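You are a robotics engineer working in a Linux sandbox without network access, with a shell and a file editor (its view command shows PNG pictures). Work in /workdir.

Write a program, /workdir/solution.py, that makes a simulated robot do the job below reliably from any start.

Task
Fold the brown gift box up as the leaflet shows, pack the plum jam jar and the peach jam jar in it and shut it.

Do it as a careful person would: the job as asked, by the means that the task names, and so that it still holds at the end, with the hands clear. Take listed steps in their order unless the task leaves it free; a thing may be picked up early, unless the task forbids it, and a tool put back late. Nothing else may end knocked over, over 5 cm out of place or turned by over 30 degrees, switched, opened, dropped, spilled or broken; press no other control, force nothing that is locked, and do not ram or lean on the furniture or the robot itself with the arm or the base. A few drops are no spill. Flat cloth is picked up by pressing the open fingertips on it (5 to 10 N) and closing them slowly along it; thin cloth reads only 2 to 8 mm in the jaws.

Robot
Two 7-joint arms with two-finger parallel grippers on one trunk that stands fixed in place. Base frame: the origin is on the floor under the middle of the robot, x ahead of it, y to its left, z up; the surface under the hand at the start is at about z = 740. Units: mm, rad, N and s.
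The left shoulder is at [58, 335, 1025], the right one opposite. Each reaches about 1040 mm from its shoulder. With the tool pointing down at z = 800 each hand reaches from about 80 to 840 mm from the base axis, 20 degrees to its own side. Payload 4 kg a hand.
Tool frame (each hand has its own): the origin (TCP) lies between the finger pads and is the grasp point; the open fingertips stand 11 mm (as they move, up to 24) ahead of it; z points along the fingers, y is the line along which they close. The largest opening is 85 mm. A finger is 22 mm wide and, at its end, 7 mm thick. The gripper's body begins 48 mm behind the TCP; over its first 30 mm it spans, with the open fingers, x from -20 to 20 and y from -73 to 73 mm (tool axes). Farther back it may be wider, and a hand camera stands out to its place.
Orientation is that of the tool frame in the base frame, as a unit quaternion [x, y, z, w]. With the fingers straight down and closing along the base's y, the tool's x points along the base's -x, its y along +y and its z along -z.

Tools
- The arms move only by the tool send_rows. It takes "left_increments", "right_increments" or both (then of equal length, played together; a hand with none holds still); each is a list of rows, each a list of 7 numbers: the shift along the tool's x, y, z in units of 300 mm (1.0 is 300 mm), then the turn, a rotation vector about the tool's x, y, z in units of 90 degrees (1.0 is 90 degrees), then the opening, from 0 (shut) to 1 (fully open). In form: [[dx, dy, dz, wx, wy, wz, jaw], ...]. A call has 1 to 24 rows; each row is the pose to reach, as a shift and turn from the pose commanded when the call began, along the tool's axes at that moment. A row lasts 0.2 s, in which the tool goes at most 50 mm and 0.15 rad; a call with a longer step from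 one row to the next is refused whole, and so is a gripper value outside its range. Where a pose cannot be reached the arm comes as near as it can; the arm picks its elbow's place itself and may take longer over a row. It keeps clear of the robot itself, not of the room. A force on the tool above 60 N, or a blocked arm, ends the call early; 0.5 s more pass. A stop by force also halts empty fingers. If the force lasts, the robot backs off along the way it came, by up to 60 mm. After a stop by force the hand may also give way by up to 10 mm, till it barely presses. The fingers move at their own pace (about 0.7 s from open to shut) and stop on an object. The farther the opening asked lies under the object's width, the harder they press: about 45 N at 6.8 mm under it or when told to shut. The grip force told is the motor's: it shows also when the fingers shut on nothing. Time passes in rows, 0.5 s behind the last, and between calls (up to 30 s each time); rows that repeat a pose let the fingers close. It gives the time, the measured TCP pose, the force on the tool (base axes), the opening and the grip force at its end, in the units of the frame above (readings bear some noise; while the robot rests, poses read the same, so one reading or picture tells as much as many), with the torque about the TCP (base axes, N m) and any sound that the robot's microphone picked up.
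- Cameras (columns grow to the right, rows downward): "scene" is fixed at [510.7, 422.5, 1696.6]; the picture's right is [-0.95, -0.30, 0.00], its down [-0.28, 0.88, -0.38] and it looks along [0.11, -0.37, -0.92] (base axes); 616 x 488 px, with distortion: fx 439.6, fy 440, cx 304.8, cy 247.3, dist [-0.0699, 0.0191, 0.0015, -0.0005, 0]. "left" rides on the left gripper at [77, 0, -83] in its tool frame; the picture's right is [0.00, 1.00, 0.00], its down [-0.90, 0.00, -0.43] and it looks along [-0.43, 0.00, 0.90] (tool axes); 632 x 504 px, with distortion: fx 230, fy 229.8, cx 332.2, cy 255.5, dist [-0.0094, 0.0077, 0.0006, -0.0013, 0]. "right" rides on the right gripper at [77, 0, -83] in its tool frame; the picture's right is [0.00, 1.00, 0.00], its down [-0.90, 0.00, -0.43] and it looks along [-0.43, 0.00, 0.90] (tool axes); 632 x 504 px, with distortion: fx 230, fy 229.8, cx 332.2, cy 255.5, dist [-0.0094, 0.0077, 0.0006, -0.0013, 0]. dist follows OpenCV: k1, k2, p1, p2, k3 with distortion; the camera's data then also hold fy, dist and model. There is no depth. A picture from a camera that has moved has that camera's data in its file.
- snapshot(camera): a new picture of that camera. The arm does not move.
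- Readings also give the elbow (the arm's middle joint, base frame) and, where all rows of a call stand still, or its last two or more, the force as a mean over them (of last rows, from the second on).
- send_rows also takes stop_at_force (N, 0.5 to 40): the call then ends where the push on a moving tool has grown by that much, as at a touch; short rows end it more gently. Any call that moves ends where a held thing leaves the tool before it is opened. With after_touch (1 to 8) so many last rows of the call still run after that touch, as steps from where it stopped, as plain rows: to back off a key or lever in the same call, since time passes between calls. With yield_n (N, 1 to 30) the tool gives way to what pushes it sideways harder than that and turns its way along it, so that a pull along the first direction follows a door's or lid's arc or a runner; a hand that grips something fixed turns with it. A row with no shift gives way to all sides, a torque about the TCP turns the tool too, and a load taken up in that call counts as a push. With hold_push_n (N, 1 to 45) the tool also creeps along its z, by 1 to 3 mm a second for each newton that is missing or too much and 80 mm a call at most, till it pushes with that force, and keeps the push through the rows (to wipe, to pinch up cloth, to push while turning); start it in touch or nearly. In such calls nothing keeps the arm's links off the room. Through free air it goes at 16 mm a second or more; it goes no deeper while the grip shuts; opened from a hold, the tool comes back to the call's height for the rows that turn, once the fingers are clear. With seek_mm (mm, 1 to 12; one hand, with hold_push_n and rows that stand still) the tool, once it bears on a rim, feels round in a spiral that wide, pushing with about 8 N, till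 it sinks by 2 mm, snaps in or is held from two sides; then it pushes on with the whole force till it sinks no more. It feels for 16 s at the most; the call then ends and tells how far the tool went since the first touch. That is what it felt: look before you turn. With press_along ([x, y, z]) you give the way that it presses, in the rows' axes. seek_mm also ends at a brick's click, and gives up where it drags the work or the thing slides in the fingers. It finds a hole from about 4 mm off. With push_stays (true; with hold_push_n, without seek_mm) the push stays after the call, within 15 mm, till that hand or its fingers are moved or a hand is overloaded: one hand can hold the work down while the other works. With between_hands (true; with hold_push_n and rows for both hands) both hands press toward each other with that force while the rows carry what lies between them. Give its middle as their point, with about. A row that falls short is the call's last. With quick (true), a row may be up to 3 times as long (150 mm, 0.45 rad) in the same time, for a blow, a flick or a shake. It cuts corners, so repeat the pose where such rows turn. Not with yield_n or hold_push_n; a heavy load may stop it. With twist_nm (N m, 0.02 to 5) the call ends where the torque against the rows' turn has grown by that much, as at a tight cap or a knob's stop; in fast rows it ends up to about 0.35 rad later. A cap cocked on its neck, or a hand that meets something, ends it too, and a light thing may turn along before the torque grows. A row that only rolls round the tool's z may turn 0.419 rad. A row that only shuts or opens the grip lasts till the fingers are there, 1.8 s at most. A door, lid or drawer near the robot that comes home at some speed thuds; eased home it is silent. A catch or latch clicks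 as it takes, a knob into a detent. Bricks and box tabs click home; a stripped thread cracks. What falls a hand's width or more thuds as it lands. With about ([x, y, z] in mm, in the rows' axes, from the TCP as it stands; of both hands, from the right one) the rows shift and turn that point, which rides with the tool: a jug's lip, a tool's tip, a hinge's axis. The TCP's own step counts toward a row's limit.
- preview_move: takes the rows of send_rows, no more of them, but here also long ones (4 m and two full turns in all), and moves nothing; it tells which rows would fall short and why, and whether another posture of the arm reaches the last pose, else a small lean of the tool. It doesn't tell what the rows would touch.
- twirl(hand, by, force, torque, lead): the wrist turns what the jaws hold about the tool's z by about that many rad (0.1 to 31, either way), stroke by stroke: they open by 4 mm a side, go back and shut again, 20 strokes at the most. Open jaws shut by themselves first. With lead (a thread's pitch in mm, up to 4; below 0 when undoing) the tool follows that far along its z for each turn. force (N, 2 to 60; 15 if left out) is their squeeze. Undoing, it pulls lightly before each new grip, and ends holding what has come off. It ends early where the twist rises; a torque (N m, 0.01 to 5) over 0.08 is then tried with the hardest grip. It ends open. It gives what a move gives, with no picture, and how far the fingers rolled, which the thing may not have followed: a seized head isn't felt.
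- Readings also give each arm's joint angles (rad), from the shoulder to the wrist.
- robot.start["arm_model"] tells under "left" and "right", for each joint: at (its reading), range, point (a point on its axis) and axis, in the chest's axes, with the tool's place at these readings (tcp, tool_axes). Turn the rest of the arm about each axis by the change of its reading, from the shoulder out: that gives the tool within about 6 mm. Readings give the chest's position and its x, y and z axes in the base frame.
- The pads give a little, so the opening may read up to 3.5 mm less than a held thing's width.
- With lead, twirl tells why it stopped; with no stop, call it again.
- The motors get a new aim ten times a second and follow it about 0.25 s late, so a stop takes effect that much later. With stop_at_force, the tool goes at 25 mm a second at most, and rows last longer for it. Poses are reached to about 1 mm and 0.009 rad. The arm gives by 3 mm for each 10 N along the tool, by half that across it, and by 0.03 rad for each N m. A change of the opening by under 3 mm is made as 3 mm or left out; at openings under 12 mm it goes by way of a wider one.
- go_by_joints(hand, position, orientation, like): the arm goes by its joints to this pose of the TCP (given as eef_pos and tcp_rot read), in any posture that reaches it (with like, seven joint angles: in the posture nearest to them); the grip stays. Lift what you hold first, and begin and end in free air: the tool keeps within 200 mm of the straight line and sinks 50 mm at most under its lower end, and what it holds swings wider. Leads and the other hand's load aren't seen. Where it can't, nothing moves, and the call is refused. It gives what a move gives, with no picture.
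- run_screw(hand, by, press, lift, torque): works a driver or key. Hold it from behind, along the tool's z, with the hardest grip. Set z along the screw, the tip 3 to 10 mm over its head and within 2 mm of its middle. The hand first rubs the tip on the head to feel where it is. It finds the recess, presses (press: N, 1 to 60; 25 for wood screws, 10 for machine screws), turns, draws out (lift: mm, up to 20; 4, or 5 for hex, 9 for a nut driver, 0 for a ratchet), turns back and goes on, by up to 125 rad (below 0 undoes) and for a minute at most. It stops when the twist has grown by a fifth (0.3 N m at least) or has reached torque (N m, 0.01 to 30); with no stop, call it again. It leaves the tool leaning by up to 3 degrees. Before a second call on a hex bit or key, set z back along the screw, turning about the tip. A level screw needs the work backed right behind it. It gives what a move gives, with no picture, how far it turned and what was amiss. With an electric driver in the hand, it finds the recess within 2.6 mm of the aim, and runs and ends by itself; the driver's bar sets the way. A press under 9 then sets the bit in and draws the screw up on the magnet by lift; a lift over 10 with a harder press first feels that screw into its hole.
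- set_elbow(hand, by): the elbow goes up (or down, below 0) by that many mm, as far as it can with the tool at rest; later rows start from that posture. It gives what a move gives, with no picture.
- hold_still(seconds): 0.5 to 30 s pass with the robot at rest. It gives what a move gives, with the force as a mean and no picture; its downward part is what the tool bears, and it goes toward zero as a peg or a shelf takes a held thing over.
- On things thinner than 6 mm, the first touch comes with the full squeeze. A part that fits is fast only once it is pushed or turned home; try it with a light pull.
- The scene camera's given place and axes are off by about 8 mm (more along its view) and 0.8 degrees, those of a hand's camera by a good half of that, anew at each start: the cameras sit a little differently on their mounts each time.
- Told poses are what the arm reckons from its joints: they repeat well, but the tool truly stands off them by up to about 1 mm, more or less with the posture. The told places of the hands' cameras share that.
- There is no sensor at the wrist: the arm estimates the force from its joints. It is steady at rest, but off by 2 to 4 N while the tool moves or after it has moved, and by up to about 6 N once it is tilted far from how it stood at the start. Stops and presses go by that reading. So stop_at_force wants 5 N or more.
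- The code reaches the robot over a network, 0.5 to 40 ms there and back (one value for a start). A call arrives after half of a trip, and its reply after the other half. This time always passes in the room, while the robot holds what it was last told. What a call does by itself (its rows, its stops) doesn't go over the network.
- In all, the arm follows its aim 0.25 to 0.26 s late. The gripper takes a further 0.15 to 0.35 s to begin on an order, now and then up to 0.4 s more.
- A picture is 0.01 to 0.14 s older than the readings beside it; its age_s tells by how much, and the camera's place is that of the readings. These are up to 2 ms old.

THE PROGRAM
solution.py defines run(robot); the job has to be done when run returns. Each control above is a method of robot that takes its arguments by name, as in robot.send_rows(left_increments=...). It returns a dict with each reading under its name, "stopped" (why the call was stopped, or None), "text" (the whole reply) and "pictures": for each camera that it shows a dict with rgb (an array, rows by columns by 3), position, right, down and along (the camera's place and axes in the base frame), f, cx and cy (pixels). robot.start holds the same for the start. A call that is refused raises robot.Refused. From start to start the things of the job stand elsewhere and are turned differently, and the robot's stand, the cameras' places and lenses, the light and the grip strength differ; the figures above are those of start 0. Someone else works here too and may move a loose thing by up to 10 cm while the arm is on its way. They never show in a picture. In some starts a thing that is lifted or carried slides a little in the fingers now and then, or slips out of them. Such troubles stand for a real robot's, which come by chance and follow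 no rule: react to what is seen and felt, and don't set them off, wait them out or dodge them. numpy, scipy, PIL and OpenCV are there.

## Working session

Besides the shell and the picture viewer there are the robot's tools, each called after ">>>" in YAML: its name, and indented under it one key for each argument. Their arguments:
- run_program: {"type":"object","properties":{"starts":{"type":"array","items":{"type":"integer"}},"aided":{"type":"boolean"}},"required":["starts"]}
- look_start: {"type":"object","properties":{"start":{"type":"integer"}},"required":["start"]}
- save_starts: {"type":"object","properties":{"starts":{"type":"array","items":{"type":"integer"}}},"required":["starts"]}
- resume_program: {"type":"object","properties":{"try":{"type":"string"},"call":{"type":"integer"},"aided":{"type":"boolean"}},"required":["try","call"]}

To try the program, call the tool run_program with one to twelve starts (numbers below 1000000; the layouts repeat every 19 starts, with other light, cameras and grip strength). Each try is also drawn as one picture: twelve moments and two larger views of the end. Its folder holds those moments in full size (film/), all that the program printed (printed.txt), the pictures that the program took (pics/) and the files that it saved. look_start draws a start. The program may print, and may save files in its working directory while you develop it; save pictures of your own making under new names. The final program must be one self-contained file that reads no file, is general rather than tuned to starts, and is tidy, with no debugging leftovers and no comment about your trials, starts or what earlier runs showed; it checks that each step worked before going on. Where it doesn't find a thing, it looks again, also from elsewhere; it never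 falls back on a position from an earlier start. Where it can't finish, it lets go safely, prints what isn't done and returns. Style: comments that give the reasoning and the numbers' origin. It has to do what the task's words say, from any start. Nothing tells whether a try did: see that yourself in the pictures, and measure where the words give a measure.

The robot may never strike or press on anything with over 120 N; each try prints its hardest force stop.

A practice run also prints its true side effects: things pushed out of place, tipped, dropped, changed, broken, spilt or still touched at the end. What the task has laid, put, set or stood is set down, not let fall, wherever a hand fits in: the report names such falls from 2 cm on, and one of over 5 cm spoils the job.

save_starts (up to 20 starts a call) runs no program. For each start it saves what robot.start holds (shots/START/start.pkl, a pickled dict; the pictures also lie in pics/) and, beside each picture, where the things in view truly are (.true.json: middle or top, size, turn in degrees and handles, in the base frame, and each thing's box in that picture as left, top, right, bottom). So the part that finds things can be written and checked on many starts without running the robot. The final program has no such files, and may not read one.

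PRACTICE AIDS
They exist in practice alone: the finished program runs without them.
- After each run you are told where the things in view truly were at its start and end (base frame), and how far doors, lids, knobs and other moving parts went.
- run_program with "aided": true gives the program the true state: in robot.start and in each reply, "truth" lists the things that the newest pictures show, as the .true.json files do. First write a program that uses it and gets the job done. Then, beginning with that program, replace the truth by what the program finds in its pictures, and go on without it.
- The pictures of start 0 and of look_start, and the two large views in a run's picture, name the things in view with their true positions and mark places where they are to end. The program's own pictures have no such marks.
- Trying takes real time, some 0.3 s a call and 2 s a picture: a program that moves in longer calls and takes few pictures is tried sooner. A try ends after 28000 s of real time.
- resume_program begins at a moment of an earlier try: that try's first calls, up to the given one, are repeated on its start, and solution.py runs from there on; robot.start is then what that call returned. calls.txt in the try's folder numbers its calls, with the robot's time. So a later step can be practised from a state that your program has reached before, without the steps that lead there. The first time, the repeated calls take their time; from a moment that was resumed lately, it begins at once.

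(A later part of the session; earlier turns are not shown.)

View /workdir/runs/051_start49/film.png

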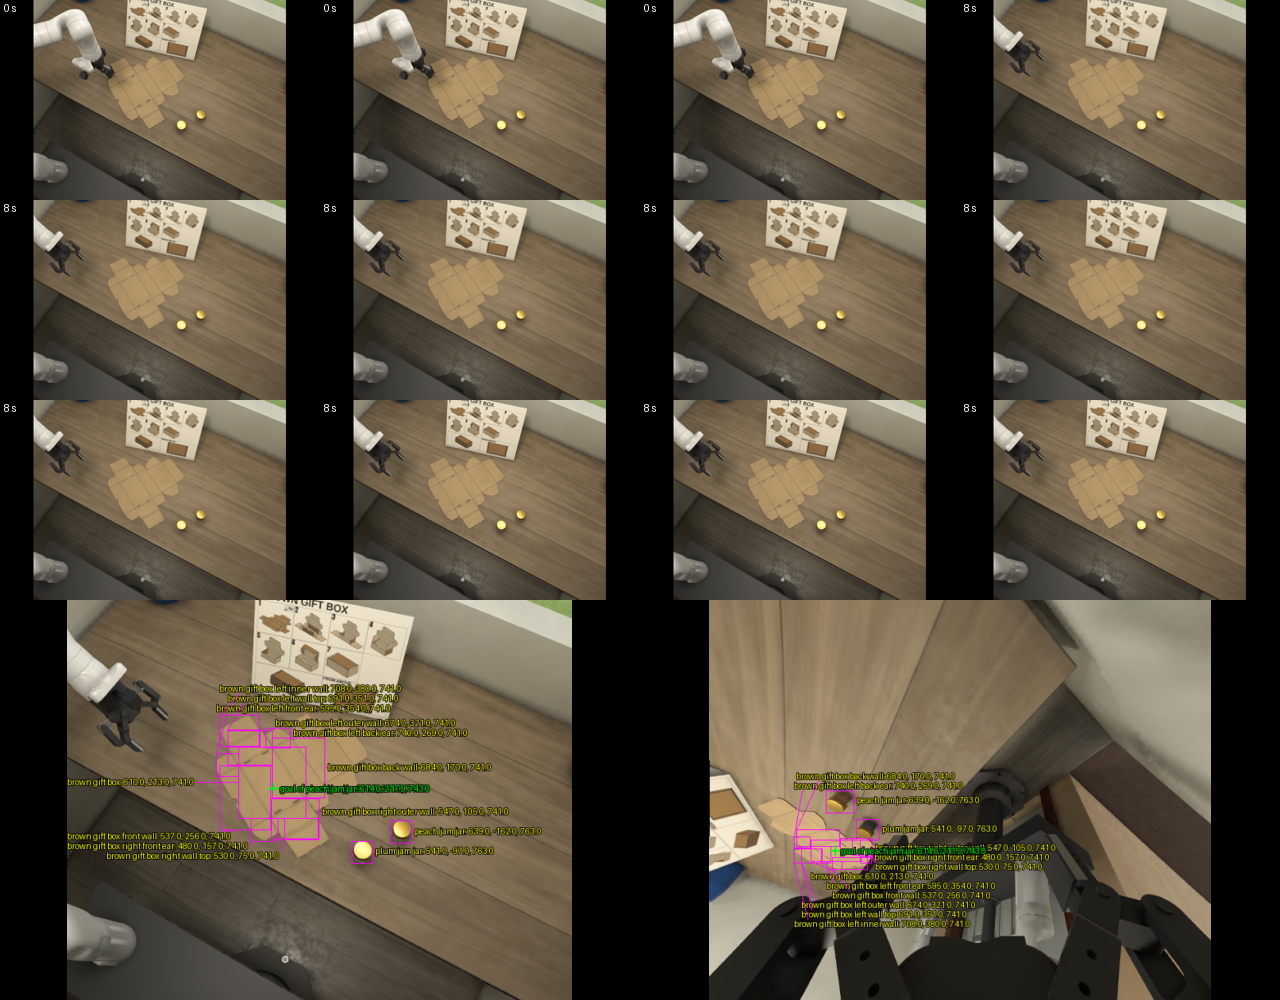

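```bash
cd /workdir && wc -l src/*.py && cat src/a_geom.py src/d_rig.py
```

```text
  122 src/a_geom.py
   57 src/b_box.py
  263 src/c_fit.py
  214 src/d_rig.py
  117 src/d_see.py
  639 src/e_job.py
  124 src/z_dev.py
 1536 total
"""Fold the gift box as its leaflet shows, pack the two jam jars and shut the lid.

One hand holds the card while the other folds. After every fold a free hand looks at the box, a
model of the hinged panels is fitted to the picture, and a fold that fell short is made again.

Lengths are in mm, angles in degrees, forces in N. The box's own frame has its origin under the
middle of the bottom panel, X to the right, Y from the front wall to the lid, z up from the table.
"""
import cv2
import numpy as np
from scipy.optimize import least_squares
from scipy.spatial.distance import cdist
from scipy.spatial.transform import Rotation

HANDS = ('left', 'right')
SIDE = {'left': -1, 'right': 1}
OTHER = {'left': 'right', 'right': 'left'}
TABLE = 740.0
UP, DOWN = np.array([0., 0., 1.]), np.array([0., 0., -1.])
FRONT, BACK = np.array([0., -1., 0.]), np.array([0., 1., 0.])
RIGHT = np.array([1., 0., 0.])


class Missed(Exception):
    """A stroke did not go as planned; another attempt may."""


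class Stuck(Exception):
    """The job cannot go on."""


# ---------------------------------------------------------------------------------- geometry

def vec(*v):
    return np.array(v if len(v) > 1 else v[0], float)


def unit(v):
    return vec(v) / np.linalg.norm(v)


def sind(a):
    return np.sin(np.radians(a))


def cosd(a):
    return np.cos(np.radians(a))


def rotation(rotvec):
    return cv2.Rodrigues(vec(rotvec))[0]


def turn(axis, angle):
    return rotation(unit(axis) * np.radians(angle))


def steps(a, b, size):
    """Values from a (left out) to b, at most `size` apart."""
    return np.linspace(a, b, int(abs(b - a) / size) + 2)[1:]


def axes(z, x):
    """Tool axes with the fingers along z and the camera on the side of x."""
    z = unit(z)
    x = unit(vec(x) - z * (vec(x) @ z))
    return np.column_stack([x, np.cross(z, x), z])


def lean(ax, ay):
    """Direction of fingers that point down from a wrist leaning by ax toward X and ay toward Y."""
    a = np.hypot(ax, ay)
    return DOWN if a < 1e-9 else -vec(sind(a) * ax / a, sind(a) * ay / a, cosd(a))


def tip_ahead(jaw):
    """How far the fingertips stand ahead of the TCP. They swing on 57 mm links: 11 open, 24 shut."""
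    return np.sqrt(57 ** 2 - (jaw / 2 - 5.5) ** 2) - 32.7


class Pose:
    """Place of the TCP, tool axes and jaw opening."""

    def __init__(self, p, R, jaw):
        self.p, self.R, self.jaw = vec(p), np.array(R), float(jaw)

    def moved(self, shift):
        return Pose(self.p + shift, self.R, self.jaw)

    def back(self, distance):
        return self.moved(-distance * self.R[:, 2])

    def opened(self, jaw):
        return Pose(self.p, self.R, jaw)

    def about(self, point, axis, angle):
        T = turn(axis, angle)
        return Pose(point + T @ (self.p - point), T @ self.R, self.jaw)


class Frame:
    """A frame on the table. At yaw -90 its Y points away from the robot."""

    def __init__(self, x, y, yaw=-90.0):
        self.origin, self.yaw, self.R = vec(x, y, TABLE), yaw, turn(UP, yaw)

    def world(self, points):
        return self.origin + vec(points) @ self.R.T

    def local(self, points):
        return (vec(points) - self.origin) @ self.R

    def tip(self, at, z, x, jaw=0, finger=None):
        """Pose with the point between the fingertips at `at`, or the pad's end of the finger
        that lies on the side `finger`. All arguments are in this frame."""
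        R = axes(z, x)
        offset = vec(0, 0, tip_ahead(jaw))
        if finger is not None:
            offset[1] = np.sign(R[:, 1] @ finger) * jaw / 2
        return Pose(self.world(vec(at) - R @ offset), self.R @ R, jaw)


# ------------------------------------------------------------------------------------ motion

def line(a, b, step=45):
    """Rows from pose a to pose b, within the limits of 50 mm and 0.15 rad a row."""
    rotvec = Rotation.from_matrix(a.R.T @ b.R).as_rotvec()
    n = int(max(np.linalg.norm(b.p - a.p) / step, np.linalg.norm(rotvec) / 0.14) * 0.999) + 1
    return [Pose(a.p + (b.p - a.p) * k / n, a.R @ rotation(rotvec * k / n), b.jaw)
            for k in range(1, n + 1)]


def angle_between(A, B):
    return np.arccos(np.clip((np.trace(A.T @ B) - 1) / 2, -1, 1))


def best_swivel(hand, pose):
    """Where the elbow leaves the wrist most room. The left arm works close to its shoulder and
    holds its elbow out. The right one reaches across; it holds its elbow in, unless its camera
    faces the robot, which would bring the last joint to its stop."""
    outward = np.degrees(np.arcsin(SIDE[hand] * pose.R[1, 2]))
    if hand == 'left':
        return 45 + 0.6 * outward
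    return 15 if pose.R[0, 0] < -0.5 else -20 + 0.4 * outward


class Arm:
    """An arm's kinematics in the base frame, from robot.start['arm_model']."""

    def __init__(self, start, hand):
        model = start['arm_model'][hand]
        chest, origin = vec(start['chest axes']), vec(start['chest position'])
        self.at, (self.low, self.high) = vec(model['at']), vec(model['range']).T
        self.points, self.axes = vec(model['point']) @ chest + origin, vec(model['axis']) @ chest
        self.tcp, self.R = vec(model['tcp']) @ chest + origin, (vec(model['tool_axes']) @ chest).T
        self.side = SIDE[hand]

    def forward(self, joints):
        """TCP, tool axes, Jacobian, and the places of the joints."""
        R, shift, points, axes_now = np.eye(3), np.zeros(3), [], []
        for point, axis, angle in zip(self.points, self.axes, joints - self.at):
            points.append(R @ point + shift)
            axes_now.append(R @ axis)
            T = rotation(axes_now[-1] * angle)
            R, shift = T @ R, T @ (shift - points[-1]) + points[-1]
        p, points, axes_now = R @ self.tcp + shift, vec(points), vec(axes_now)
        return p, R @ self.R, np.hstack([np.cross(axes_now, p - points), axes_now]).T, points

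    def swivel(self, joints):
        """How far the elbow is swung outward from straight up, about shoulder and wrist."""
        shoulder, elbow, wrist = self.forward(joints)[3][[1, 3, 5]]
        way = unit(wrist - shoulder)
        up = unit(UP - way * way[2])
        outward = np.cross(way, up) * self.side
        return np.degrees(np.arctan2((elbow - shoulder) @ outward, (elbow - shoulder) @ up))

    def posture(self, pose, swivel, joints):
        """Joint angles that reach the pose with this swivel, by Newton steps from `joints`."""
        for _ in range(40):
            p, R, jacobian, _ = self.forward(joints)
            now = self.swivel(joints)
            miss = np.r_[pose.p - p, 300 * Rotation.from_matrix(pose.R @ R.T).as_rotvec(),
                         5 * (swivel - now)]
            if np.abs(miss).max() < 0.3:
                break
            slope = [(self.swivel(joints + nudge) - now) / 1e-4 for nudge in 1e-4 * np.eye(7)[:3]]
            M = np.vstack([jacobian[:3], 300 * jacobian[3:], 5 * np.r_[slope, np.zeros(4)]])
            step = np.linalg.solve(M.T @ M + 4 * np.eye(7), M.T @ miss)
            joints = joints + step * min(1, 0.4 / np.abs(step).max())
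        return joints

    def usual_posture(self, pose, swivel, joints):
        """The same with the wrist bent the usual way, and within the joints' ranges."""
        joints = self.posture(pose, swivel, joints)
        if joints[5] < 0:
            joints = joints * (1, 1, 1, 1, 1, -1, 1) + (0, 0, 0, 0, np.pi, 0, np.pi)
        joints[:6] = (joints[:6] + np.pi) % (2 * np.pi) - np.pi
        joints[6] = (joints[6] + 2.4) % (2 * np.pi) - 2.4
        return joints


class Rig:
    """Drives both hands by poses in the base frame, and remembers what each was last told."""

    def __init__(self, robot):
        self.robot, self.now, self.clicks, self.carrying = robot, robot.start, 0, False
        self.arms = {h: Arm(robot.start, h) for h in HANDS}
        self.aim = {h: self.pose(h) for h in HANDS}

    def pose(self, hand):
        R = Rotation.from_quat(self.now[hand + '_tcp_rot']).as_matrix()
        return Pose(self.now[hand + '_eef_pos'], R, min(85, self.opening(hand)))

    def opening(self, hand):
        return self.now[hand + '_opening']

    def force(self, hand):
        return vec(self.now[hand + '_force'])

    def joints(self, hand):
        return vec(self.now[hand + '_joint angles'])

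    def note(self, reply):
        self.now = reply
        self.clicks += reply['text'].count('click')

    def send(self, paths, **options):
        """One call. Returns why it ended early, or None."""
        for hand, path in paths.items():
            a = self.aim[hand]
            options[hand + '_increments'] = [
                np.r_[a.R.T @ (q.p - a.p) / 300,
                      Rotation.from_matrix(a.R.T @ q.R).as_rotvec() / (np.pi / 2),
                      np.clip(q.jaw / 85, 0, 1)].tolist() for q in path]
        try:
            self.note(self.robot.send_rows(**options))
        except self.robot.Refused as refusal:
            return f'refused: {refusal}'
        why = self.now['stopped']
        for hand in HANDS:
            if hand in paths:
                self.aim[hand] = paths[hand][-1]
            # After a stop, and where it fell short, a hand counts from where it stands.
            if self.now['stopped'] or f'{hand} hand out of reach' in self.now['text']:
                self.aim[hand] = self.pose(hand).opened(self.aim[hand].jaw)
                why = why or f'the {hand} hand is out of reach'
        return why

    def play(self, paths, **options):
        """Plays rows of any number. Card that slides along the pads stops a call as a lost load
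        would; such a call is taken up again at the row it had come to."""
        resumed = 0
        while any(paths.values()):
            n = min(24, max(map(len, paths.values())))
            paths = {h: path + [(path or [self.aim[h]])[-1]] * (n - len(path))
                     for h, path in paths.items()}
            why = self.send({h: path[:n] for h, path in paths.items()}, **options)
            if why and 'left the tool' in why and resumed < 4 and not self.carrying:
                resumed += 1
                row = min(n, int(why.split('row ')[1].split()[0]))
                paths = {h: line(self.aim[h], path[row - 1]) + path[row:]
                         for h, path in paths.items()}
            elif why:
                raise Missed(why)
            else:
                paths = {h: path[n:] for h, path in paths.items()}

    def route(self, hand, way, step=45, start=None):
        rows = [start or self.aim[hand]]
        for pose in way:
            rows += line(rows[-1], pose, step)
        return rows[1:]

    def go(self, hand, *way, step=45, **options):
        self.play({hand: self.route(hand, way, step)}, **options)

    def transit(self, hand, a, b, outward=False):
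        """Rows for a long move. The tool turns as it would if all joints moved evenly, so that none
        runs into its stop. The TCP goes straight, early on the way out and late on the way in:
        the hand does most of its turning away from the box."""
        arm, first = self.arms[hand], self.joints(hand)
        change = arm.usual_posture(b, best_swivel(hand, b), first) - first
        for n in range(int(np.linalg.norm(b.p - a.p) / 23) + 1, 70):
            turns = [a.R] + [arm.forward(first + change * k / n)[1] for k in range(1, n)] + [b.R]
            if max(map(angle_between, turns, turns[1:])) < 0.139:
                break
        parts = np.clip(np.linspace(0, 2, n + 1) - (not outward), 0, 1)
        way = [Pose(a.p + (b.p - a.p) * part, R, b.jaw) for part, R in zip(parts, turns)]
        return self.route(hand, way[1:], 47, a)

    def travel(self, goals):
        """Through free air."""
        for hand in goals:
            self.place_elbow(hand)
        self.play({h: self.transit(h, self.aim[h], goal) for h, goal in goals.items()})
        for hand in goals:
            self.place_elbow(hand)

    def jump(self, hand, pose, like):
        """Goes by the joints. Tells whether the robot did."""
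        try:
            self.note(self.robot.go_by_joints(
                hand=hand, position=pose.p.tolist(), like=like.tolist(),
                orientation=Rotation.from_matrix(pose.R).as_quat().tolist()))
        except self.robot.Refused:
            return False
        self.aim[hand] = (self.pose(hand) if self.now['stopped'] else pose).opened(self.aim[hand].jaw)
        return not self.now['stopped']

    def wait(self, seconds):
        self.note(self.robot.hold_still(seconds=seconds))

    def loaded(self, hand, pose, force):
        """The aim at which a hand that is held back at `pose` exerts `force`. The arm gives in
        its joints (rad per N mm, big and small motors) and by 0.2 to 0.33 mm/N in its wrist."""
        jacobian = self.arms[hand].forward(self.joints(hand))[2]
        give = jacobian @ (np.repeat([0.96e-6, 1.75e-6], [4, 3]) * (jacobian[:3].T @ force))
        z = pose.R[:, 2]
        return Pose(pose.p + give[:3] + 0.2 * force + 0.13 * z * (z @ force),
                    rotation(give[3:]) @ pose.R, pose.jaw)

    def place_elbow(self, hand):
        """The elbow drifts as the hand moves about. It is brought back by the joints, in steps
        that are small enough to keep the tool within a centimetre of its place."""
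        arm, pose = self.arms[hand], self.aim[hand]
        now, swivel = arm.swivel(self.joints(hand)), best_swivel(hand, pose)
        if abs(swivel - now) < 25:
            return
        change = arm.posture(pose, swivel, self.joints(hand)) - self.joints(hand)
        stray = np.linalg.norm(arm.forward(self.joints(hand) + change / 2)[0] - pose.p)
        for between in np.linspace(now, swivel, int(np.sqrt(stray / 10)) + 2)[1:]:
            like = arm.posture(pose, between, self.joints(hand))
            if (like < arm.low).any() or (like > arm.high).any() or not self.jump(hand, pose, like):
                return
```

```bash
cd /workdir && cat src/b_box.py src/z_dev.py
```

```text
# ------------------------------------------------------------------------- the box's panels

CARD = 3.0                          # thickness; the creases lie in the middle of it
JAR_RADIUS, JAR_HEIGHT = 24.0, 46.0
WORK_Y = 225.0                      # where the box is folded: left of the jars, in both arms' reach


def symmetric(half):
    return half + [(-x, y) for x, y in half[::-1]]


def cut_out():
    """name: (parent, a point of the crease, the way the flat panel leads from it, outline).
    Measured on the flat blank. Panels that come in pairs are named (kind, side)."""
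    corner = [(57 + 20 * cosd(a), 257 + 20 * sind(a)) for a in (0, 30, 60, 90)]
    ear = [(90, 56.5), (134, 56.5), (138, 60), (138, 98.3), (115, 112.2), (90, 114)]
    wing = [(82.3, 119), (96.5, 122.7), (112.7, 133.5), (125, 147.7), (135, 164.5), (135, 195.5),
            (82.3, 213.3)]
    panels = {
        'base': (None, (0, 0), (0, 1), symmetric([(93, -54), (93, 54)])),
        'front': ('base', (0, -54), (0, -1), symmetric([(90, -54), (90, -115.5)])),
        'back': ('base', (0, 54), (0, 1), symmetric([(90, 54), (90, 117)])),
        'lid': ('back', (0, 117), (0, 1), symmetric([(82.3, 117), (82.3, 221.5)])),
        'tuck': ('lid', (0, 221.5), (0, 1), symmetric([(77, 221.5)] + corner))}
    for s in (-1, 1):
        for kind, parent, (x, y), outline in (
                ('front ear', 'front', (90, -54), [(x, -y) for x, y in ear]),
                ('back ear', 'back', (90, 54), ear),
                ('wing', 'lid', (82.3, 117), wing),
                ('outer', 'base', (93, 0), [(93, -55), (156.3, -55), (156.3, 55), (93, 55)]),
                ('top', ('outer', s), (156.3, 0), [(155, -51), (164.3, -51), (164.3, 51), (155, 51)]),
                ('inner', ('top', s), (163, 0), [(163, -51), (222, -48), (222, 48), (163, 51)])):
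            panels[kind, s] = (parent, (s * x, y), (s, 0), [(s * x, y) for x, y in outline])
    return panels


PANELS = cut_out()


def placement(name, folds):
    """Rotation and shift that take a panel from the flat blank to its place under these folds."""
    parent, at, way, _ = PANELS[name]
    if parent is None:
        return np.eye(3), np.zeros(3)
    R, shift = placement(parent, folds)
    hinge = vec(*at, CARD / 2)
    T = turn((way[1], -way[0], 0), folds.get(name, 0))
    return R @ T, shift + R @ (hinge - T @ hinge)


def crease(name, folds):
    """A point of the panel's crease, the way the panel leads from it, and its inside's normal."""
    R, shift = placement(name, folds)
    _, at, way, _ = PANELS[name]
    return R @ vec(*at, CARD / 2) + shift, R @ vec(*way, 0), R[:, 2]



# ======== development aids
import pickle, json, time, os
np.set_printoptions(suppress=True, linewidth=220, precision=1)
NAMES = {'front wall': 'front', 'back wall': 'back', 'lid': 'lid', 'tuck flap': 'tuck'}
for _h, _s in SIDE.items():
    NAMES.update({_h + ' front ear': ('front ear', _s), _h + ' back ear': ('back ear', _s), _h + ' lid wing': ('wing', _s),
                  _h + ' outer wall': ('outer', _s), _h + ' wall top': ('top', _s), _h + ' inner wall': ('inner', _s)})
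def short(n): return n.upper()[:3] if isinstance(n, str) else 'lr'[n[1] > 0] + ''.join(w[0] for w in n[0].split()).upper()
def show(folds): return ' '.join('%s=%.0f' % (short(n), a) for n, a in folds.items() if abs(a) > 2.5)
def true_state(truths, folds, box=None):
    T = {t['name'].replace('brown gift box', '').strip(): t for L in truths for t in L}
    seen = {NAMES[k]: t['now'] for k, t in T.items() if k in NAMES}
    hidden = set()
    for n in seen:
        while PANELS[n][0] != 'base':
            n = PANELS[n][0]
            if n not in seen: hidden.add(n)
    hidden = sorted(hidden, key=str); folds = {**folds, **seen}
    def res(v):
        B = Frame(*v[:3]); f = {**folds, **dict(zip(hidden, v[3:]))}; r = []
        for k, t in T.items():
            if k in NAMES:
                p, out, nrm = crease(NAMES[k], f); ax = B.R @ np.cross(out, nrm); p = B.world(p)
                R, sh = placement(NAMES[k], f); o = vec(PANELS[NAMES[k]][3]); mid = B.world(R @ vec(*(o.min(0) + o.max(0)) / 2, 1.5) + sh)
                r += [np.cross(vec(t['pivot']) - p, ax), 40 * np.cross(ax, t['axis']), 0.05 * (mid - t['centre'])]
        if '' in T: r += [(B.origin - T['']['centre'])[:2], [(v[2] - T['']['yaw']) * .7]]
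        return np.concatenate(r + [1e-3 * (v[3:] - [folds.get(n, 0) for n in hidden])])
    if '' in T or (box and len(seen) > 2):
        v0 = [*T['']['centre'][:2], T['']['yaw']] if '' in T else [*box.origin[:2], box.yaw]
        fit = min((least_squares(res, v0 + [g if g else folds.get(n, 0) for n in hidden]) for g in (0, 45, 90)), key=lambda f: round(f.cost, 2))
        box = Frame(*fit.x[:3]); seen.update(zip(hidden, fit.x[3:]))
    jars = {k: vec(t['centre']) for k, t in T.items() if 'jar' in k and 'goal' not in k}
    return box, seen, jars
import builtins
def print(*a):
    line = ' '.join(map(str, a)); open('log.txt', 'a').write(line + '\n')
    if not line.startswith((' ', 'STEP')) or 'MOVED' in line or 'LOST' in line: builtins.print(line[:150])
class Spy:
    """counts calls, keeps every picture with the readings"""
    def __init__(s, robot): s.robot = robot; s.start = robot.start; s.Refused = robot.Refused; s.n = 0; s.last = robot.start; s.shots = []
    def __getattr__(s, name):
        f = getattr(s.robot, name)
        def call(**kw):
            r = f(**kw); s.n += 1
            if name == 'snapshot':
                s.shots.append({k: v for k, v in {**s.last, **r}.items() if k != 'text'}); return r
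            s.last = r
            for l in r['text'].splitlines():
                if not l.startswith(('stops so far', 't:', 'left_', 'right_', 'chest', 'left joints', 'right joints', 'truth')): print('   NOTE[%d]' % s.n, l[:130])
            TRACE.append((s.n, name, r['t'], {k: r[k] for k in r if k.startswith(('left_', 'right_'))}))
            return r
        return call
TRACE = []
class LoggedEyes(Eyes):
    """the real eyes; keeps the pictures and, in aided runs, prints the error"""
    def keep(s, tag, prior, extra=None, t0=0):
        shots = s.robot.shots; n = s.robot.n; msg = ''; T = {}
        if 'truth' in shots[0]:
            box, seen, jars = true_state([r['truth'] for r in shots[::-1]], s.folds, s.box)
            T = dict(box=(*box.origin[:2], box.yaw), seen=seen, jars=jars)
            msg = 'err(%.1f %.1f %.1f)' % (*box.local(s.box.origin)[:2], s.box.yaw - box.yaw)
        else: seen = {}
        exp = extra if isinstance(extra, dict) else {}
        pickle.dump(dict(shots=shots, tag=tag, prior=prior, extra=extra, fit=((*s.box.origin[:2], s.box.yaw), dict(s.folds)), mounts={h: m.copy() for h, m in s.mounts.items()}, locked=set(s.locked), **T), open('look_%03d.pkl' % n, 'wb'))
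        share = share_seen(s.views, s.box, s.folds)
        if tag == 'still' and share > .7: return
        print('  %s[%d] (%.0f %.0f %.0f) %s sh%.0f' % (tag, n, *s.box.origin[:2], s.box.yaw, msg, 100 * share),
              *['%s=%.0f%s' % (short(k), a, '/%.0f' % seen[k] if k in seen else '') for k, a in s.folds.items() if k in exp or k in seen and abs(a - seen[k]) > 6 and k not in s.locked and k[0] not in ('top',)])
    def state(s): return (*s.box.origin[:2], s.box.yaw), dict(s.folds)
    def shoot(s, hands): s.robot.shots = []; return super().shoot(hands)
    def find_blank(s, views): p = s.state(); r = super().find_blank(views); s.keep('survey', p); return r
    def calibrate(s, views): p = s.state(); r = super().calibrate(views); s.keep('calibrate', p); return r
    def look(s, hands, expected, held): p = s.state(); r = super().look(hands, expected, held); s.keep('look' if r else 'LOST', p, expected); return r
    def moved(s, hands): p = s.state(); r = super().moved(hands); s.keep('MOVED' if r else 'still', p); return r
    def lids(s):
        r = super().lids()
        if getattr(s, 'told', None) != s.robot.n:
            s.told = s.robot.n; J = true_state([x['truth'] for x in s.robot.shots], s.folds, s.box)[2] if 'truth' in s.robot.shots[0] else {}
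            print('  lids[%d]' % s.robot.n, *[np.round(l[:2]).astype(int) for l in r], '/', *[np.round(c).astype(int) for c in J.values()])
        return r
Eyes = LoggedEyes

def run(robot):
    spy = Spy(robot); first = 0
    if RESUME:
        import base64
        state = pickle.loads(base64.b64decode(RESUME)); spy.start = {**state['start'], **robot.start}
    job = Job(spy)
    def pack(o):
        if isinstance(o, Pose): return ('Pose', o.p, o.R, o.jaw)
        if isinstance(o, Frame): return ('Frame', *o.origin[:2], o.yaw)
        if isinstance(o, dict): return {k: pack(v) for k, v in o.items()}
        if isinstance(o, (list, tuple)): return type(o)(pack(v) for v in o)
        return o
    def unpack(o):
        if isinstance(o, tuple) and o and isinstance(o[0], str) and o[0] in ('Pose', 'Frame'): return {'Pose': Pose, 'Frame': Frame}[o[0]](*o[1:])
        if isinstance(o, dict): return {k: unpack(v) for k, v in o.items()}
        if isinstance(o, (list, tuple)): return type(o)(unpack(v) for v in o)
        return o
    if RESUME:
        first = state['step']; spy.n = state['n']; job.rig.aim = unpack(state['aim']); job.holding = unpack(state['holding']); job.perched = state['perched']; job.edge, job.leaflet = state['room']; job.eyes.__dict__.update(unpack(state['eyes']))
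        if state.get('fresh'): job.rig.aim.update({h: job.rig.pose(h) for h in job.perched})
    def save(name, k):
        pickle.dump(dict(step=k, n=spy.n, aim=pack(job.rig.aim), holding=pack(job.holding), perched=job.perched, room=(job.edge, job.leaflet), start={k: spy.start[k] for k in ('arm_model', 'chest axes', 'chest position')},
                         eyes=pack({k: v for k, v in job.eyes.__dict__.items() if k not in ('robot', 'rig', 'views')})), open('state_%s.pkl' % name, 'wb'))
    plain = job.look
    def look(*a): plain(*a); save('c%d' % spy.n, k)
    job.look = look
    try:
        for k, step in list(enumerate(STEPS))[first:LAST]:
            print('STEP', k, step.__name__, '[%d] t=%.0f' % (spy.n, spy.last['t']), *([job.edge, job.leaflet] if k == 1 else []))
            save(k, k)
            step(job)
        print('DONE', spy.last['t'], 'clicks', job.rig.clicks)
    except (Stuck, Missed) as why:
        print('FAILED', repr(why), '[%d]' % spy.n)
    finally:
        pickle.dump(TRACE, open('trace.pkl', 'wb'))


def probe(job, tag, cam='scene'):
    r = job.rig.robot.snapshot(camera=cam); box, seen, jars = true_state([r['truth']], job.eyes.folds, job.box); now = job.rig.now
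    print('   probe[%d] %s (%.1f %.1f %.1f)' % (job.rig.robot.n, tag, *box.origin[:2], box.yaw), show(seen), '|', *['%s F%s o%.1f z%.1f' % (h[0], np.round(now[h + '_force']).tolist(), now[h + '_opening'], now[h + '_eef_pos'][2] - 740) for h in HANDS])
```

```bash
cd /workdir && sed -n 1,330p src/e_job.py
```

```text
# ----------------------------------------------------------------------------------- strokes

# Card springs back: a crease keeps about 0.58 of the widest angle at which it has been held for
# some seconds. A fold that is to rest square is therefore taken to 150 degrees and more.
DWELL = 6


def finger_on(box, at, push, z, x):
    """Shut fingers (22 by 13 mm at the tip) that lie against a face at `at` and push along `push`."""
    m = axes(z, x).T @ push
    clear = 11 * abs(m[0]) + max(6.5 * abs(m[1]), 12 * abs(m[1]) - 8 * m[2])
    return box.tip(at - push * clear, z, x)


def pinch(box, at, z, x, width=CARD):
    """Jaws told to shut on something of this width, with the fingertips at `at`."""
    return box.tip(at, z, x, width).opened(0)


def closing(pose, jaw):
    return [pose.opened(jaw), pose]


class EdgeLift:
    """Raises a flat panel. No finger gets under card that lies on the table, so the pad of an
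    open hand is pressed against the panel's cut edge and takes it up by friction. From 60
    degrees on the same finger pushes the panel's underside."""

    def __init__(self, rig, box, hand, name, length, along, camera):
        self.rig, self.box, self.hand, self.length, self.camera = rig, box, hand, length, camera
        hinge, self.way, _ = crease(name, {})
        self.hinge = hinge + along

    def finger(self, at, tilt=6):
        return self.box.tip(at, lean(*self.way[:2] * tilt), self.camera, 30, finger=self.way)

    def directions(self, angle):
        return (self.way * cosd(angle) + UP * sind(angle),
                UP * cosd(angle) - self.way * sind(angle))

    def beside(self, z):
        return self.finger(self.hinge + self.way * (self.length + 5) + UP * (z - CARD / 2))

    def lift(self, force):
        """From a fingertip that has been set down beside the edge."""
        floor = min(1.5, self.rig.pose(self.hand).p[2] - self.beside(0).p[2]) - 0.7
        way = []
        for angle in (0, 0, 2, 5, 10, 15, 20, 25, 32, 40, 48, 55):
            out, up = self.directions(angle)
            rise = min(angle / 25, 1) * force / 2 if angle else -2
            at = self.hinge + (self.length - 1) * out + UP * (floor - CARD / 2)
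            way.append(self.rig.loaded(self.hand, self.finger(at),
                                       self.box.R @ (rise * up - force * out)))
        self.rig.go(self.hand, *way, step=6)

    def face(self, angle, force):
        out, up = self.directions(angle)
        at = self.hinge + (self.length - 15) * out - CARD / 2 * up
        pose = self.finger(at, np.interp(angle, [70, 110], [6, 12]))
        return self.rig.loaded(self.hand, pose, self.box.R @ (force * up))

    def bend(self, top, force, dwell):
        self.rig.go(self.hand, *[self.face(a, force) for a in steps(60, top, 10)], step=12)
        self.rig.wait(dwell)
        clear = self.face(55, 0)
        self.rig.go(self.hand, *[self.face(a, force) for a in steps(top, 70, 15)], clear,
                    clear.moved(30 * UP), step=20)


def sweep_angles(now, top):
    """The angles of a stroke that begins well behind a flap and folds it to `top`."""
    return steps(now - 50, top, 15)


def ear_stroke(box, side, wall, now, top):
    """A fingertip folds an ear about its upright crease. At the back ear the hand leans outward
    and then forward, to stay under the lid's wing."""
    name, way = (wall + ' ear', side), []
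    for angle in sweep_angles(now, top):
        folds = {'front': 90, 'back': np.interp(angle, [0, 30], [88, 90]), name: angle}
        hinge, out, push = crease(name, folds)
        if wall == 'front':
            z = lean(side * 25, np.interp(angle, [90, 150], [0, 8]))
        else:
            z = lean(side * np.interp(angle, [20, 110], [49, 36]),
                     np.interp(angle, [20, 110, 150], [0, -26, -30]))
        at = hinge + np.interp(angle, [0, 60], [33, 29]) * out + 30 * crease(wall, folds)[1]
        way.append((angle, finger_on(box, at - CARD / 2 * push, push, z, UP)))
    return way


def wing_stroke(box, side, now):
    """The same for a wing of the upright lid; the hand leans so as to pass under the tuck flap."""
    name, way = ('wing', side), []
    for angle in sweep_angles(now, 155):
        hinge, out, push = crease(name, {'back': 89, name: angle})
        z = lean(side * np.interp(angle, [20, 110], [60, 54]),
                 np.interp(angle, [20, 110, 150], [0, -30, -38]))
        at = hinge + np.interp(angle, [0, 60], [36, 33]) * out + 48 * UP
        way.append((angle, finger_on(box, at - CARD / 2 * push, push, z, UP)))
    return way


def tuck_stroke(box, now):
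    way = []
    for angle in sweep_angles(now, 145):
        hinge, out, push = crease('tuck', {'back': 89, 'tuck': angle})
        z = lean(-10, np.interp(angle, [60, 140], [0, -12]))
        way.append((angle, finger_on(box, hinge + 38 * out - CARD / 2 * push, push, z, BACK)))
    return way


def side_wall_hand(box, side, x, z, jaw, tilt, finger):
    """A hand at a side wall, its jaws across it. It leans forward, for its camera's sake."""
    R = turn(BACK, side * tilt) @ turn(RIGHT, 14)
    return box.tip((side * x, -12, z), R @ DOWN, R @ BACK, jaw, finger=side * finger * RIGHT)


def roll_stroke(box, side):
    """The inner finger carries the side's flap up and over; the jaws open meanwhile, so that the
    outer finger stands the outer wall up. Each entry is X, z, opening and outward tilt."""
    return [side_wall_hand(box, side, *entry, finger=-1) for entry in (
        (250, 60, 0, 50), (186, 56, 0, 50), (160, 58, 0, 50), (140, 76, 15, 50), (120, 88, 32, 48),
        (100, 92, 46, 45), (70, 88, 58, 42))]


def curled_stroke(box, side):
    """The same for a flap that has sprung back from an earlier roll: here the inner finger has
    to stay above it till the outer wall stands."""
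    return [side_wall_hand(box, side, x, z, 85, tilt, finger=1)
            for x, z, tilt in ((165, 40, 55), (145, 30, 58), (120, 30, 58), (97, 34, 52))]


def crimp_stroke(box, side):
    """The inner finger first bears close to the wall's narrow top, whose crease would otherwise
    leave the bending to its neighbour. Then the hand swings upright about the outer finger and
    shuts, which turns the inner wall down. It rises at the end, as the tabs ride over the bottom."""
    return [side_wall_hand(box, side, 95, z, jaw, tilt, finger=1) for jaw, tilt, z in (
        (56, 48, 36), (49, 47, 25), (49, 47, 25), (48, 34, 29), (45, 20, 34), (39, 12, 31),
        (34, 5, 26), (30, 0, 21), (26, 0, 21), (22, 0, 23), (18, 0, 25), (14, 0, 27))]


def jar_grip(frame, x, y, z, jaw):
    """Round a jar's glass, with the fingertips at this height; the lean keeps the hand clear of the lid."""
    return frame.tip((x, y + 6, z), lean(0, -15), FRONT, 46).opened(jaw)


def saddle(box, lid, tuck):
    """Open fingers astride the corner of lid and tuck flap. The front finger bears on the flap,
    34 mm from its crease or less where the rear finger has come to bear on the lid."""
    folds, jaw = {'back': 89.5, 'lid': lid, 'tuck': tuck}, 44
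    lid_normal = crease('lid', folds)[2]
    corner, out, normal = crease('tuck', folds)
    slack = (CARD / 2 * normal - jaw * BACK) @ lid_normal - CARD / 2
    at = corner - CARD / 2 * normal + min(34, slack / (out @ lid_normal)) * out
    return box.tip(at, DOWN, RIGHT, jaw, finger=FRONT)


def on_lid(box, lid, y, jaw):
    """The rear finger on the lid's outside, at this Y."""
    hinge, out, normal = crease('lid', {'back': 89.5, 'lid': lid})
    face = hinge - CARD / 2 * normal
    return box.tip(face + (y - face[1]) / out[1] * out, DOWN, RIGHT, jaw, finger=BACK)


# --------------------------------------------------------------------------------------- job

class Job:
    def __init__(self, robot):
        self.rig, self.eyes = Rig(robot), Eyes(robot)
        self.holding = {}               # hand: its pose without load, and its opening to let go
        self.perched = set()            # the hands that stand at their lookouts
        self.alarmed = False            # whether the last approach was broken off
        self.edge = self.leaflet = None  # the x of the table's front edge and of the leaflet's foot

    @property
    def box(self):
        return self.eyes.box

    def fold(self, name):
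        return self.eyes.folds[name]

    def lookout(self, hand):
        """Beside and above the box, clear of every panel, with all of it in the camera's view."""
        side, box = SIDE[hand], self.box
        frame = Frame(*box.origin[:2], np.clip(box.yaw, -102, -78))
        return frame.tip((side * 195, -20, 155), lean(side * 50, 0), UP, 85)

    def travel(self, goals):
        self.perched -= set(goals)
        self.rig.travel(goals)

    def rise(self, hands, x=500):
        """Takes hands high up, from where each camera sees its half of the table."""
        self.travel({h: Frame(x, 50).tip((SIDE[h] * 380, 0, 250), lean(SIDE[h] * 35, 0), UP, 85)
                     for h in hands})

    def look(self, expected=None):
        """Fits the box to pictures from the lookouts or, failing that, from high up."""
        if self.eyes.look(sorted(self.perched), expected or {}, bool(self.holding)):
            return
        self.rise(HANDS)
        if not self.eyes.look(HANDS, expected or {}, False):
            raise Stuck('the box is not to be seen')
        self.withdraw(*HANDS)
        self.eyes.look(HANDS, expected or {}, False)

    def approach(self, goals, back=60):
        """Goes to a point behind each goal, and slowly in along the fingers. A box that no hand
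        holds may have been moved meanwhile, so it is looked at from there."""
        self.travel({h: goal.back(back) for h, goal in goals.items()})
        self.alarmed = (not self.holding and not self.alarmed
                        and self.eyes.moved(sorted(self.perched or goals)))
        if self.alarmed:
            raise Missed('the box is not where it was')
        self.rig.play({h: line(self.rig.aim[h], goal, 15) for h, goal in goals.items()}, stop_at_force=18)

    def withdraw(self, *hands):
        """Lets go of what these hands hold, and takes them out along their fingers to their
        lookouts. A hand that is held up on that way tries upward, and at last by its joints."""
        rig, hands = self.rig, sorted(set(hands) - self.perched)
        for rise in (0, 70, 40):
            paths = {}
            for hand in hands:
                way = [rig.aim[hand]]
                if hand in self.holding:
                    pose, jaw = self.holding.pop(hand)
                    way = [pose] + [pose.opened(jaw)] * (3 if jaw else 0)
                out = way[-1].moved(rise * UP) if rise else way[-1].back(70)
                goal = self.lookout(hand)
                paths[hand] = (rig.route(hand, way + [out], 25)
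                               + rig.transit(hand, out, goal.opened(out.jaw), True) + [goal] * 3)
            try:
                rig.play(paths)
                break
            except Missed as why:
                print(f'withdraw: {why}')
        else:
            for hand in hands:
                goal = self.lookout(hand)
                like = rig.arms[hand].usual_posture(goal, best_swivel(hand, goal), rig.joints(hand))
                if not rig.jump(hand, goal, like):
                    raise Stuck(f'the {hand} hand cannot get clear')
        self.perched |= set(hands)

    def attempt(self, what, done, stroke, hands, expected=None, tries=3, enough=None):
        """Makes a stroke and looks at its result, till that is good or, in the end, good enough."""
        for _ in range(tries):
            if done():
                return
            try:
                stroke()
            except Missed as why:
                print(f'{what}: {why}')
            self.withdraw(*hands)
            self.look(expected)
        if not (enough or done)():
            raise Stuck(f'could not {what}')

    def take(self, hand, what, plan, widths, force=0, back=60):
        """Pinches the card. plan() gives the poses from open to shut; the opening then has to lie
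        within `widths`. With a force, the hand also presses the box onto the table."""
        for _ in range(3):
            way = plan()
            try:
                self.approach({hand: way[0]}, back)
                self.holding[hand] = way[-1], way[0].jaw
                self.rig.go(hand, *way[1:], way[-1], way[-1])
                if widths[0] < self.rig.opening(hand) < widths[1]:
                    return self.press(hand, way[-1], force) if force else None
            except Missed as why:
                print(f'take {what}: {why}')
            self.withdraw(hand)
            self.look()
        raise Stuck(f'could not take {what}')

    def press(self, hand, pose, force):
        self.rig.go(hand, *[self.rig.loaded(hand, pose, f * force * DOWN) for f in (0.5, 1)])

    # ---- the flat blank

    def survey(self):
        """Finds the blank from high up, then looks at it again with the hands turned round: views
        from several sides also tell how the cameras sit on their mounts."""
        for x in (500, 430, 570):
            self.rise(HANDS, x)
            above = self.eyes.shoot(HANDS)
            if self.eyes.find_blank(above):
                near = Frame(*self.box.origin[:2])
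                self.travel({h: near.tip((side * 150, -10, 190), lean(side * 22, -14), BACK, 85)
                             for h, side in SIDE.items()})
                if self.eyes.calibrate(above + self.eyes.shoot(HANDS)):
                    self.edge, self.leaflet = find_room(above + self.eyes.views)
                    return
        raise Stuck('the flat box is not to be seen')

    def home(self):
        """Where the blank is to lie. It reaches 277 mm back and 116 forward. The finger that lifts
        the front wall stands either well on the table or, where room is short, well off it."""
        x = min(max(470, self.edge + 145), self.leaflet - 300, 500)
        return Frame(x if x >= self.edge + 138 else min(x, self.edge + 98), WORK_Y, -88)

    def square_up(self):
        """Slides the blank to where both hands reach all round it, its front wall to the robot."""
        def placed(slack):
            home = self.home()
            miss = np.r_[(home.origin - self.box.origin)[:2], home.yaw - self.box.yaw]
            return (np.abs(miss) < slack * vec(7, 15, 4)).all()

        self.attempt('square up the blank', lambda: placed(1), self.drag, HANDS, tries=7,
                     enough=lambda: placed(2))
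        self.withdraw(*HANDS)

    def drag(self):
        """Two fingertips grip the card better than the table does. The blank moves more than it
        turns at first, which takes it away from the jars and the leaflet."""
        def hands(state, z):
            spots = {h: Frame(*Frame(*state).world((shift + SIDE[h] * 125) * RIGHT)[:2]) for h in HANDS}
            return {h: spots[h].tip((0, 0, z), lean(SIDE[h] * 10, 0), UP) for h in HANDS}

        a, b = [vec(*frame.origin[:2], frame.yaw) for frame in (self.box, self.home())]
        # Both fingers have to press where the table bears the card.
        overhang = self.edge + 30 - (a[0] - 125 * abs(cosd(a[2])))
        shift = np.clip(overhang, 0, 60) * np.sign(cosd(a[2]))
        self.approach(hands(a, 10))
        way = [hands(a + (b - a) * np.minimum(part * vec(2 if b[0] < a[0] else 1, 2, 1), 1), -2)
               for part in np.linspace(0, 1, 17)]
        self.rig.play({h: self.rig.route(h, [way[0][h]], 5)
                       + self.rig.route(h, [poses[h] for poses in way[1:]], 15, way[0][h]) for h in HANDS})
        self.eyes.box = self.home()
```

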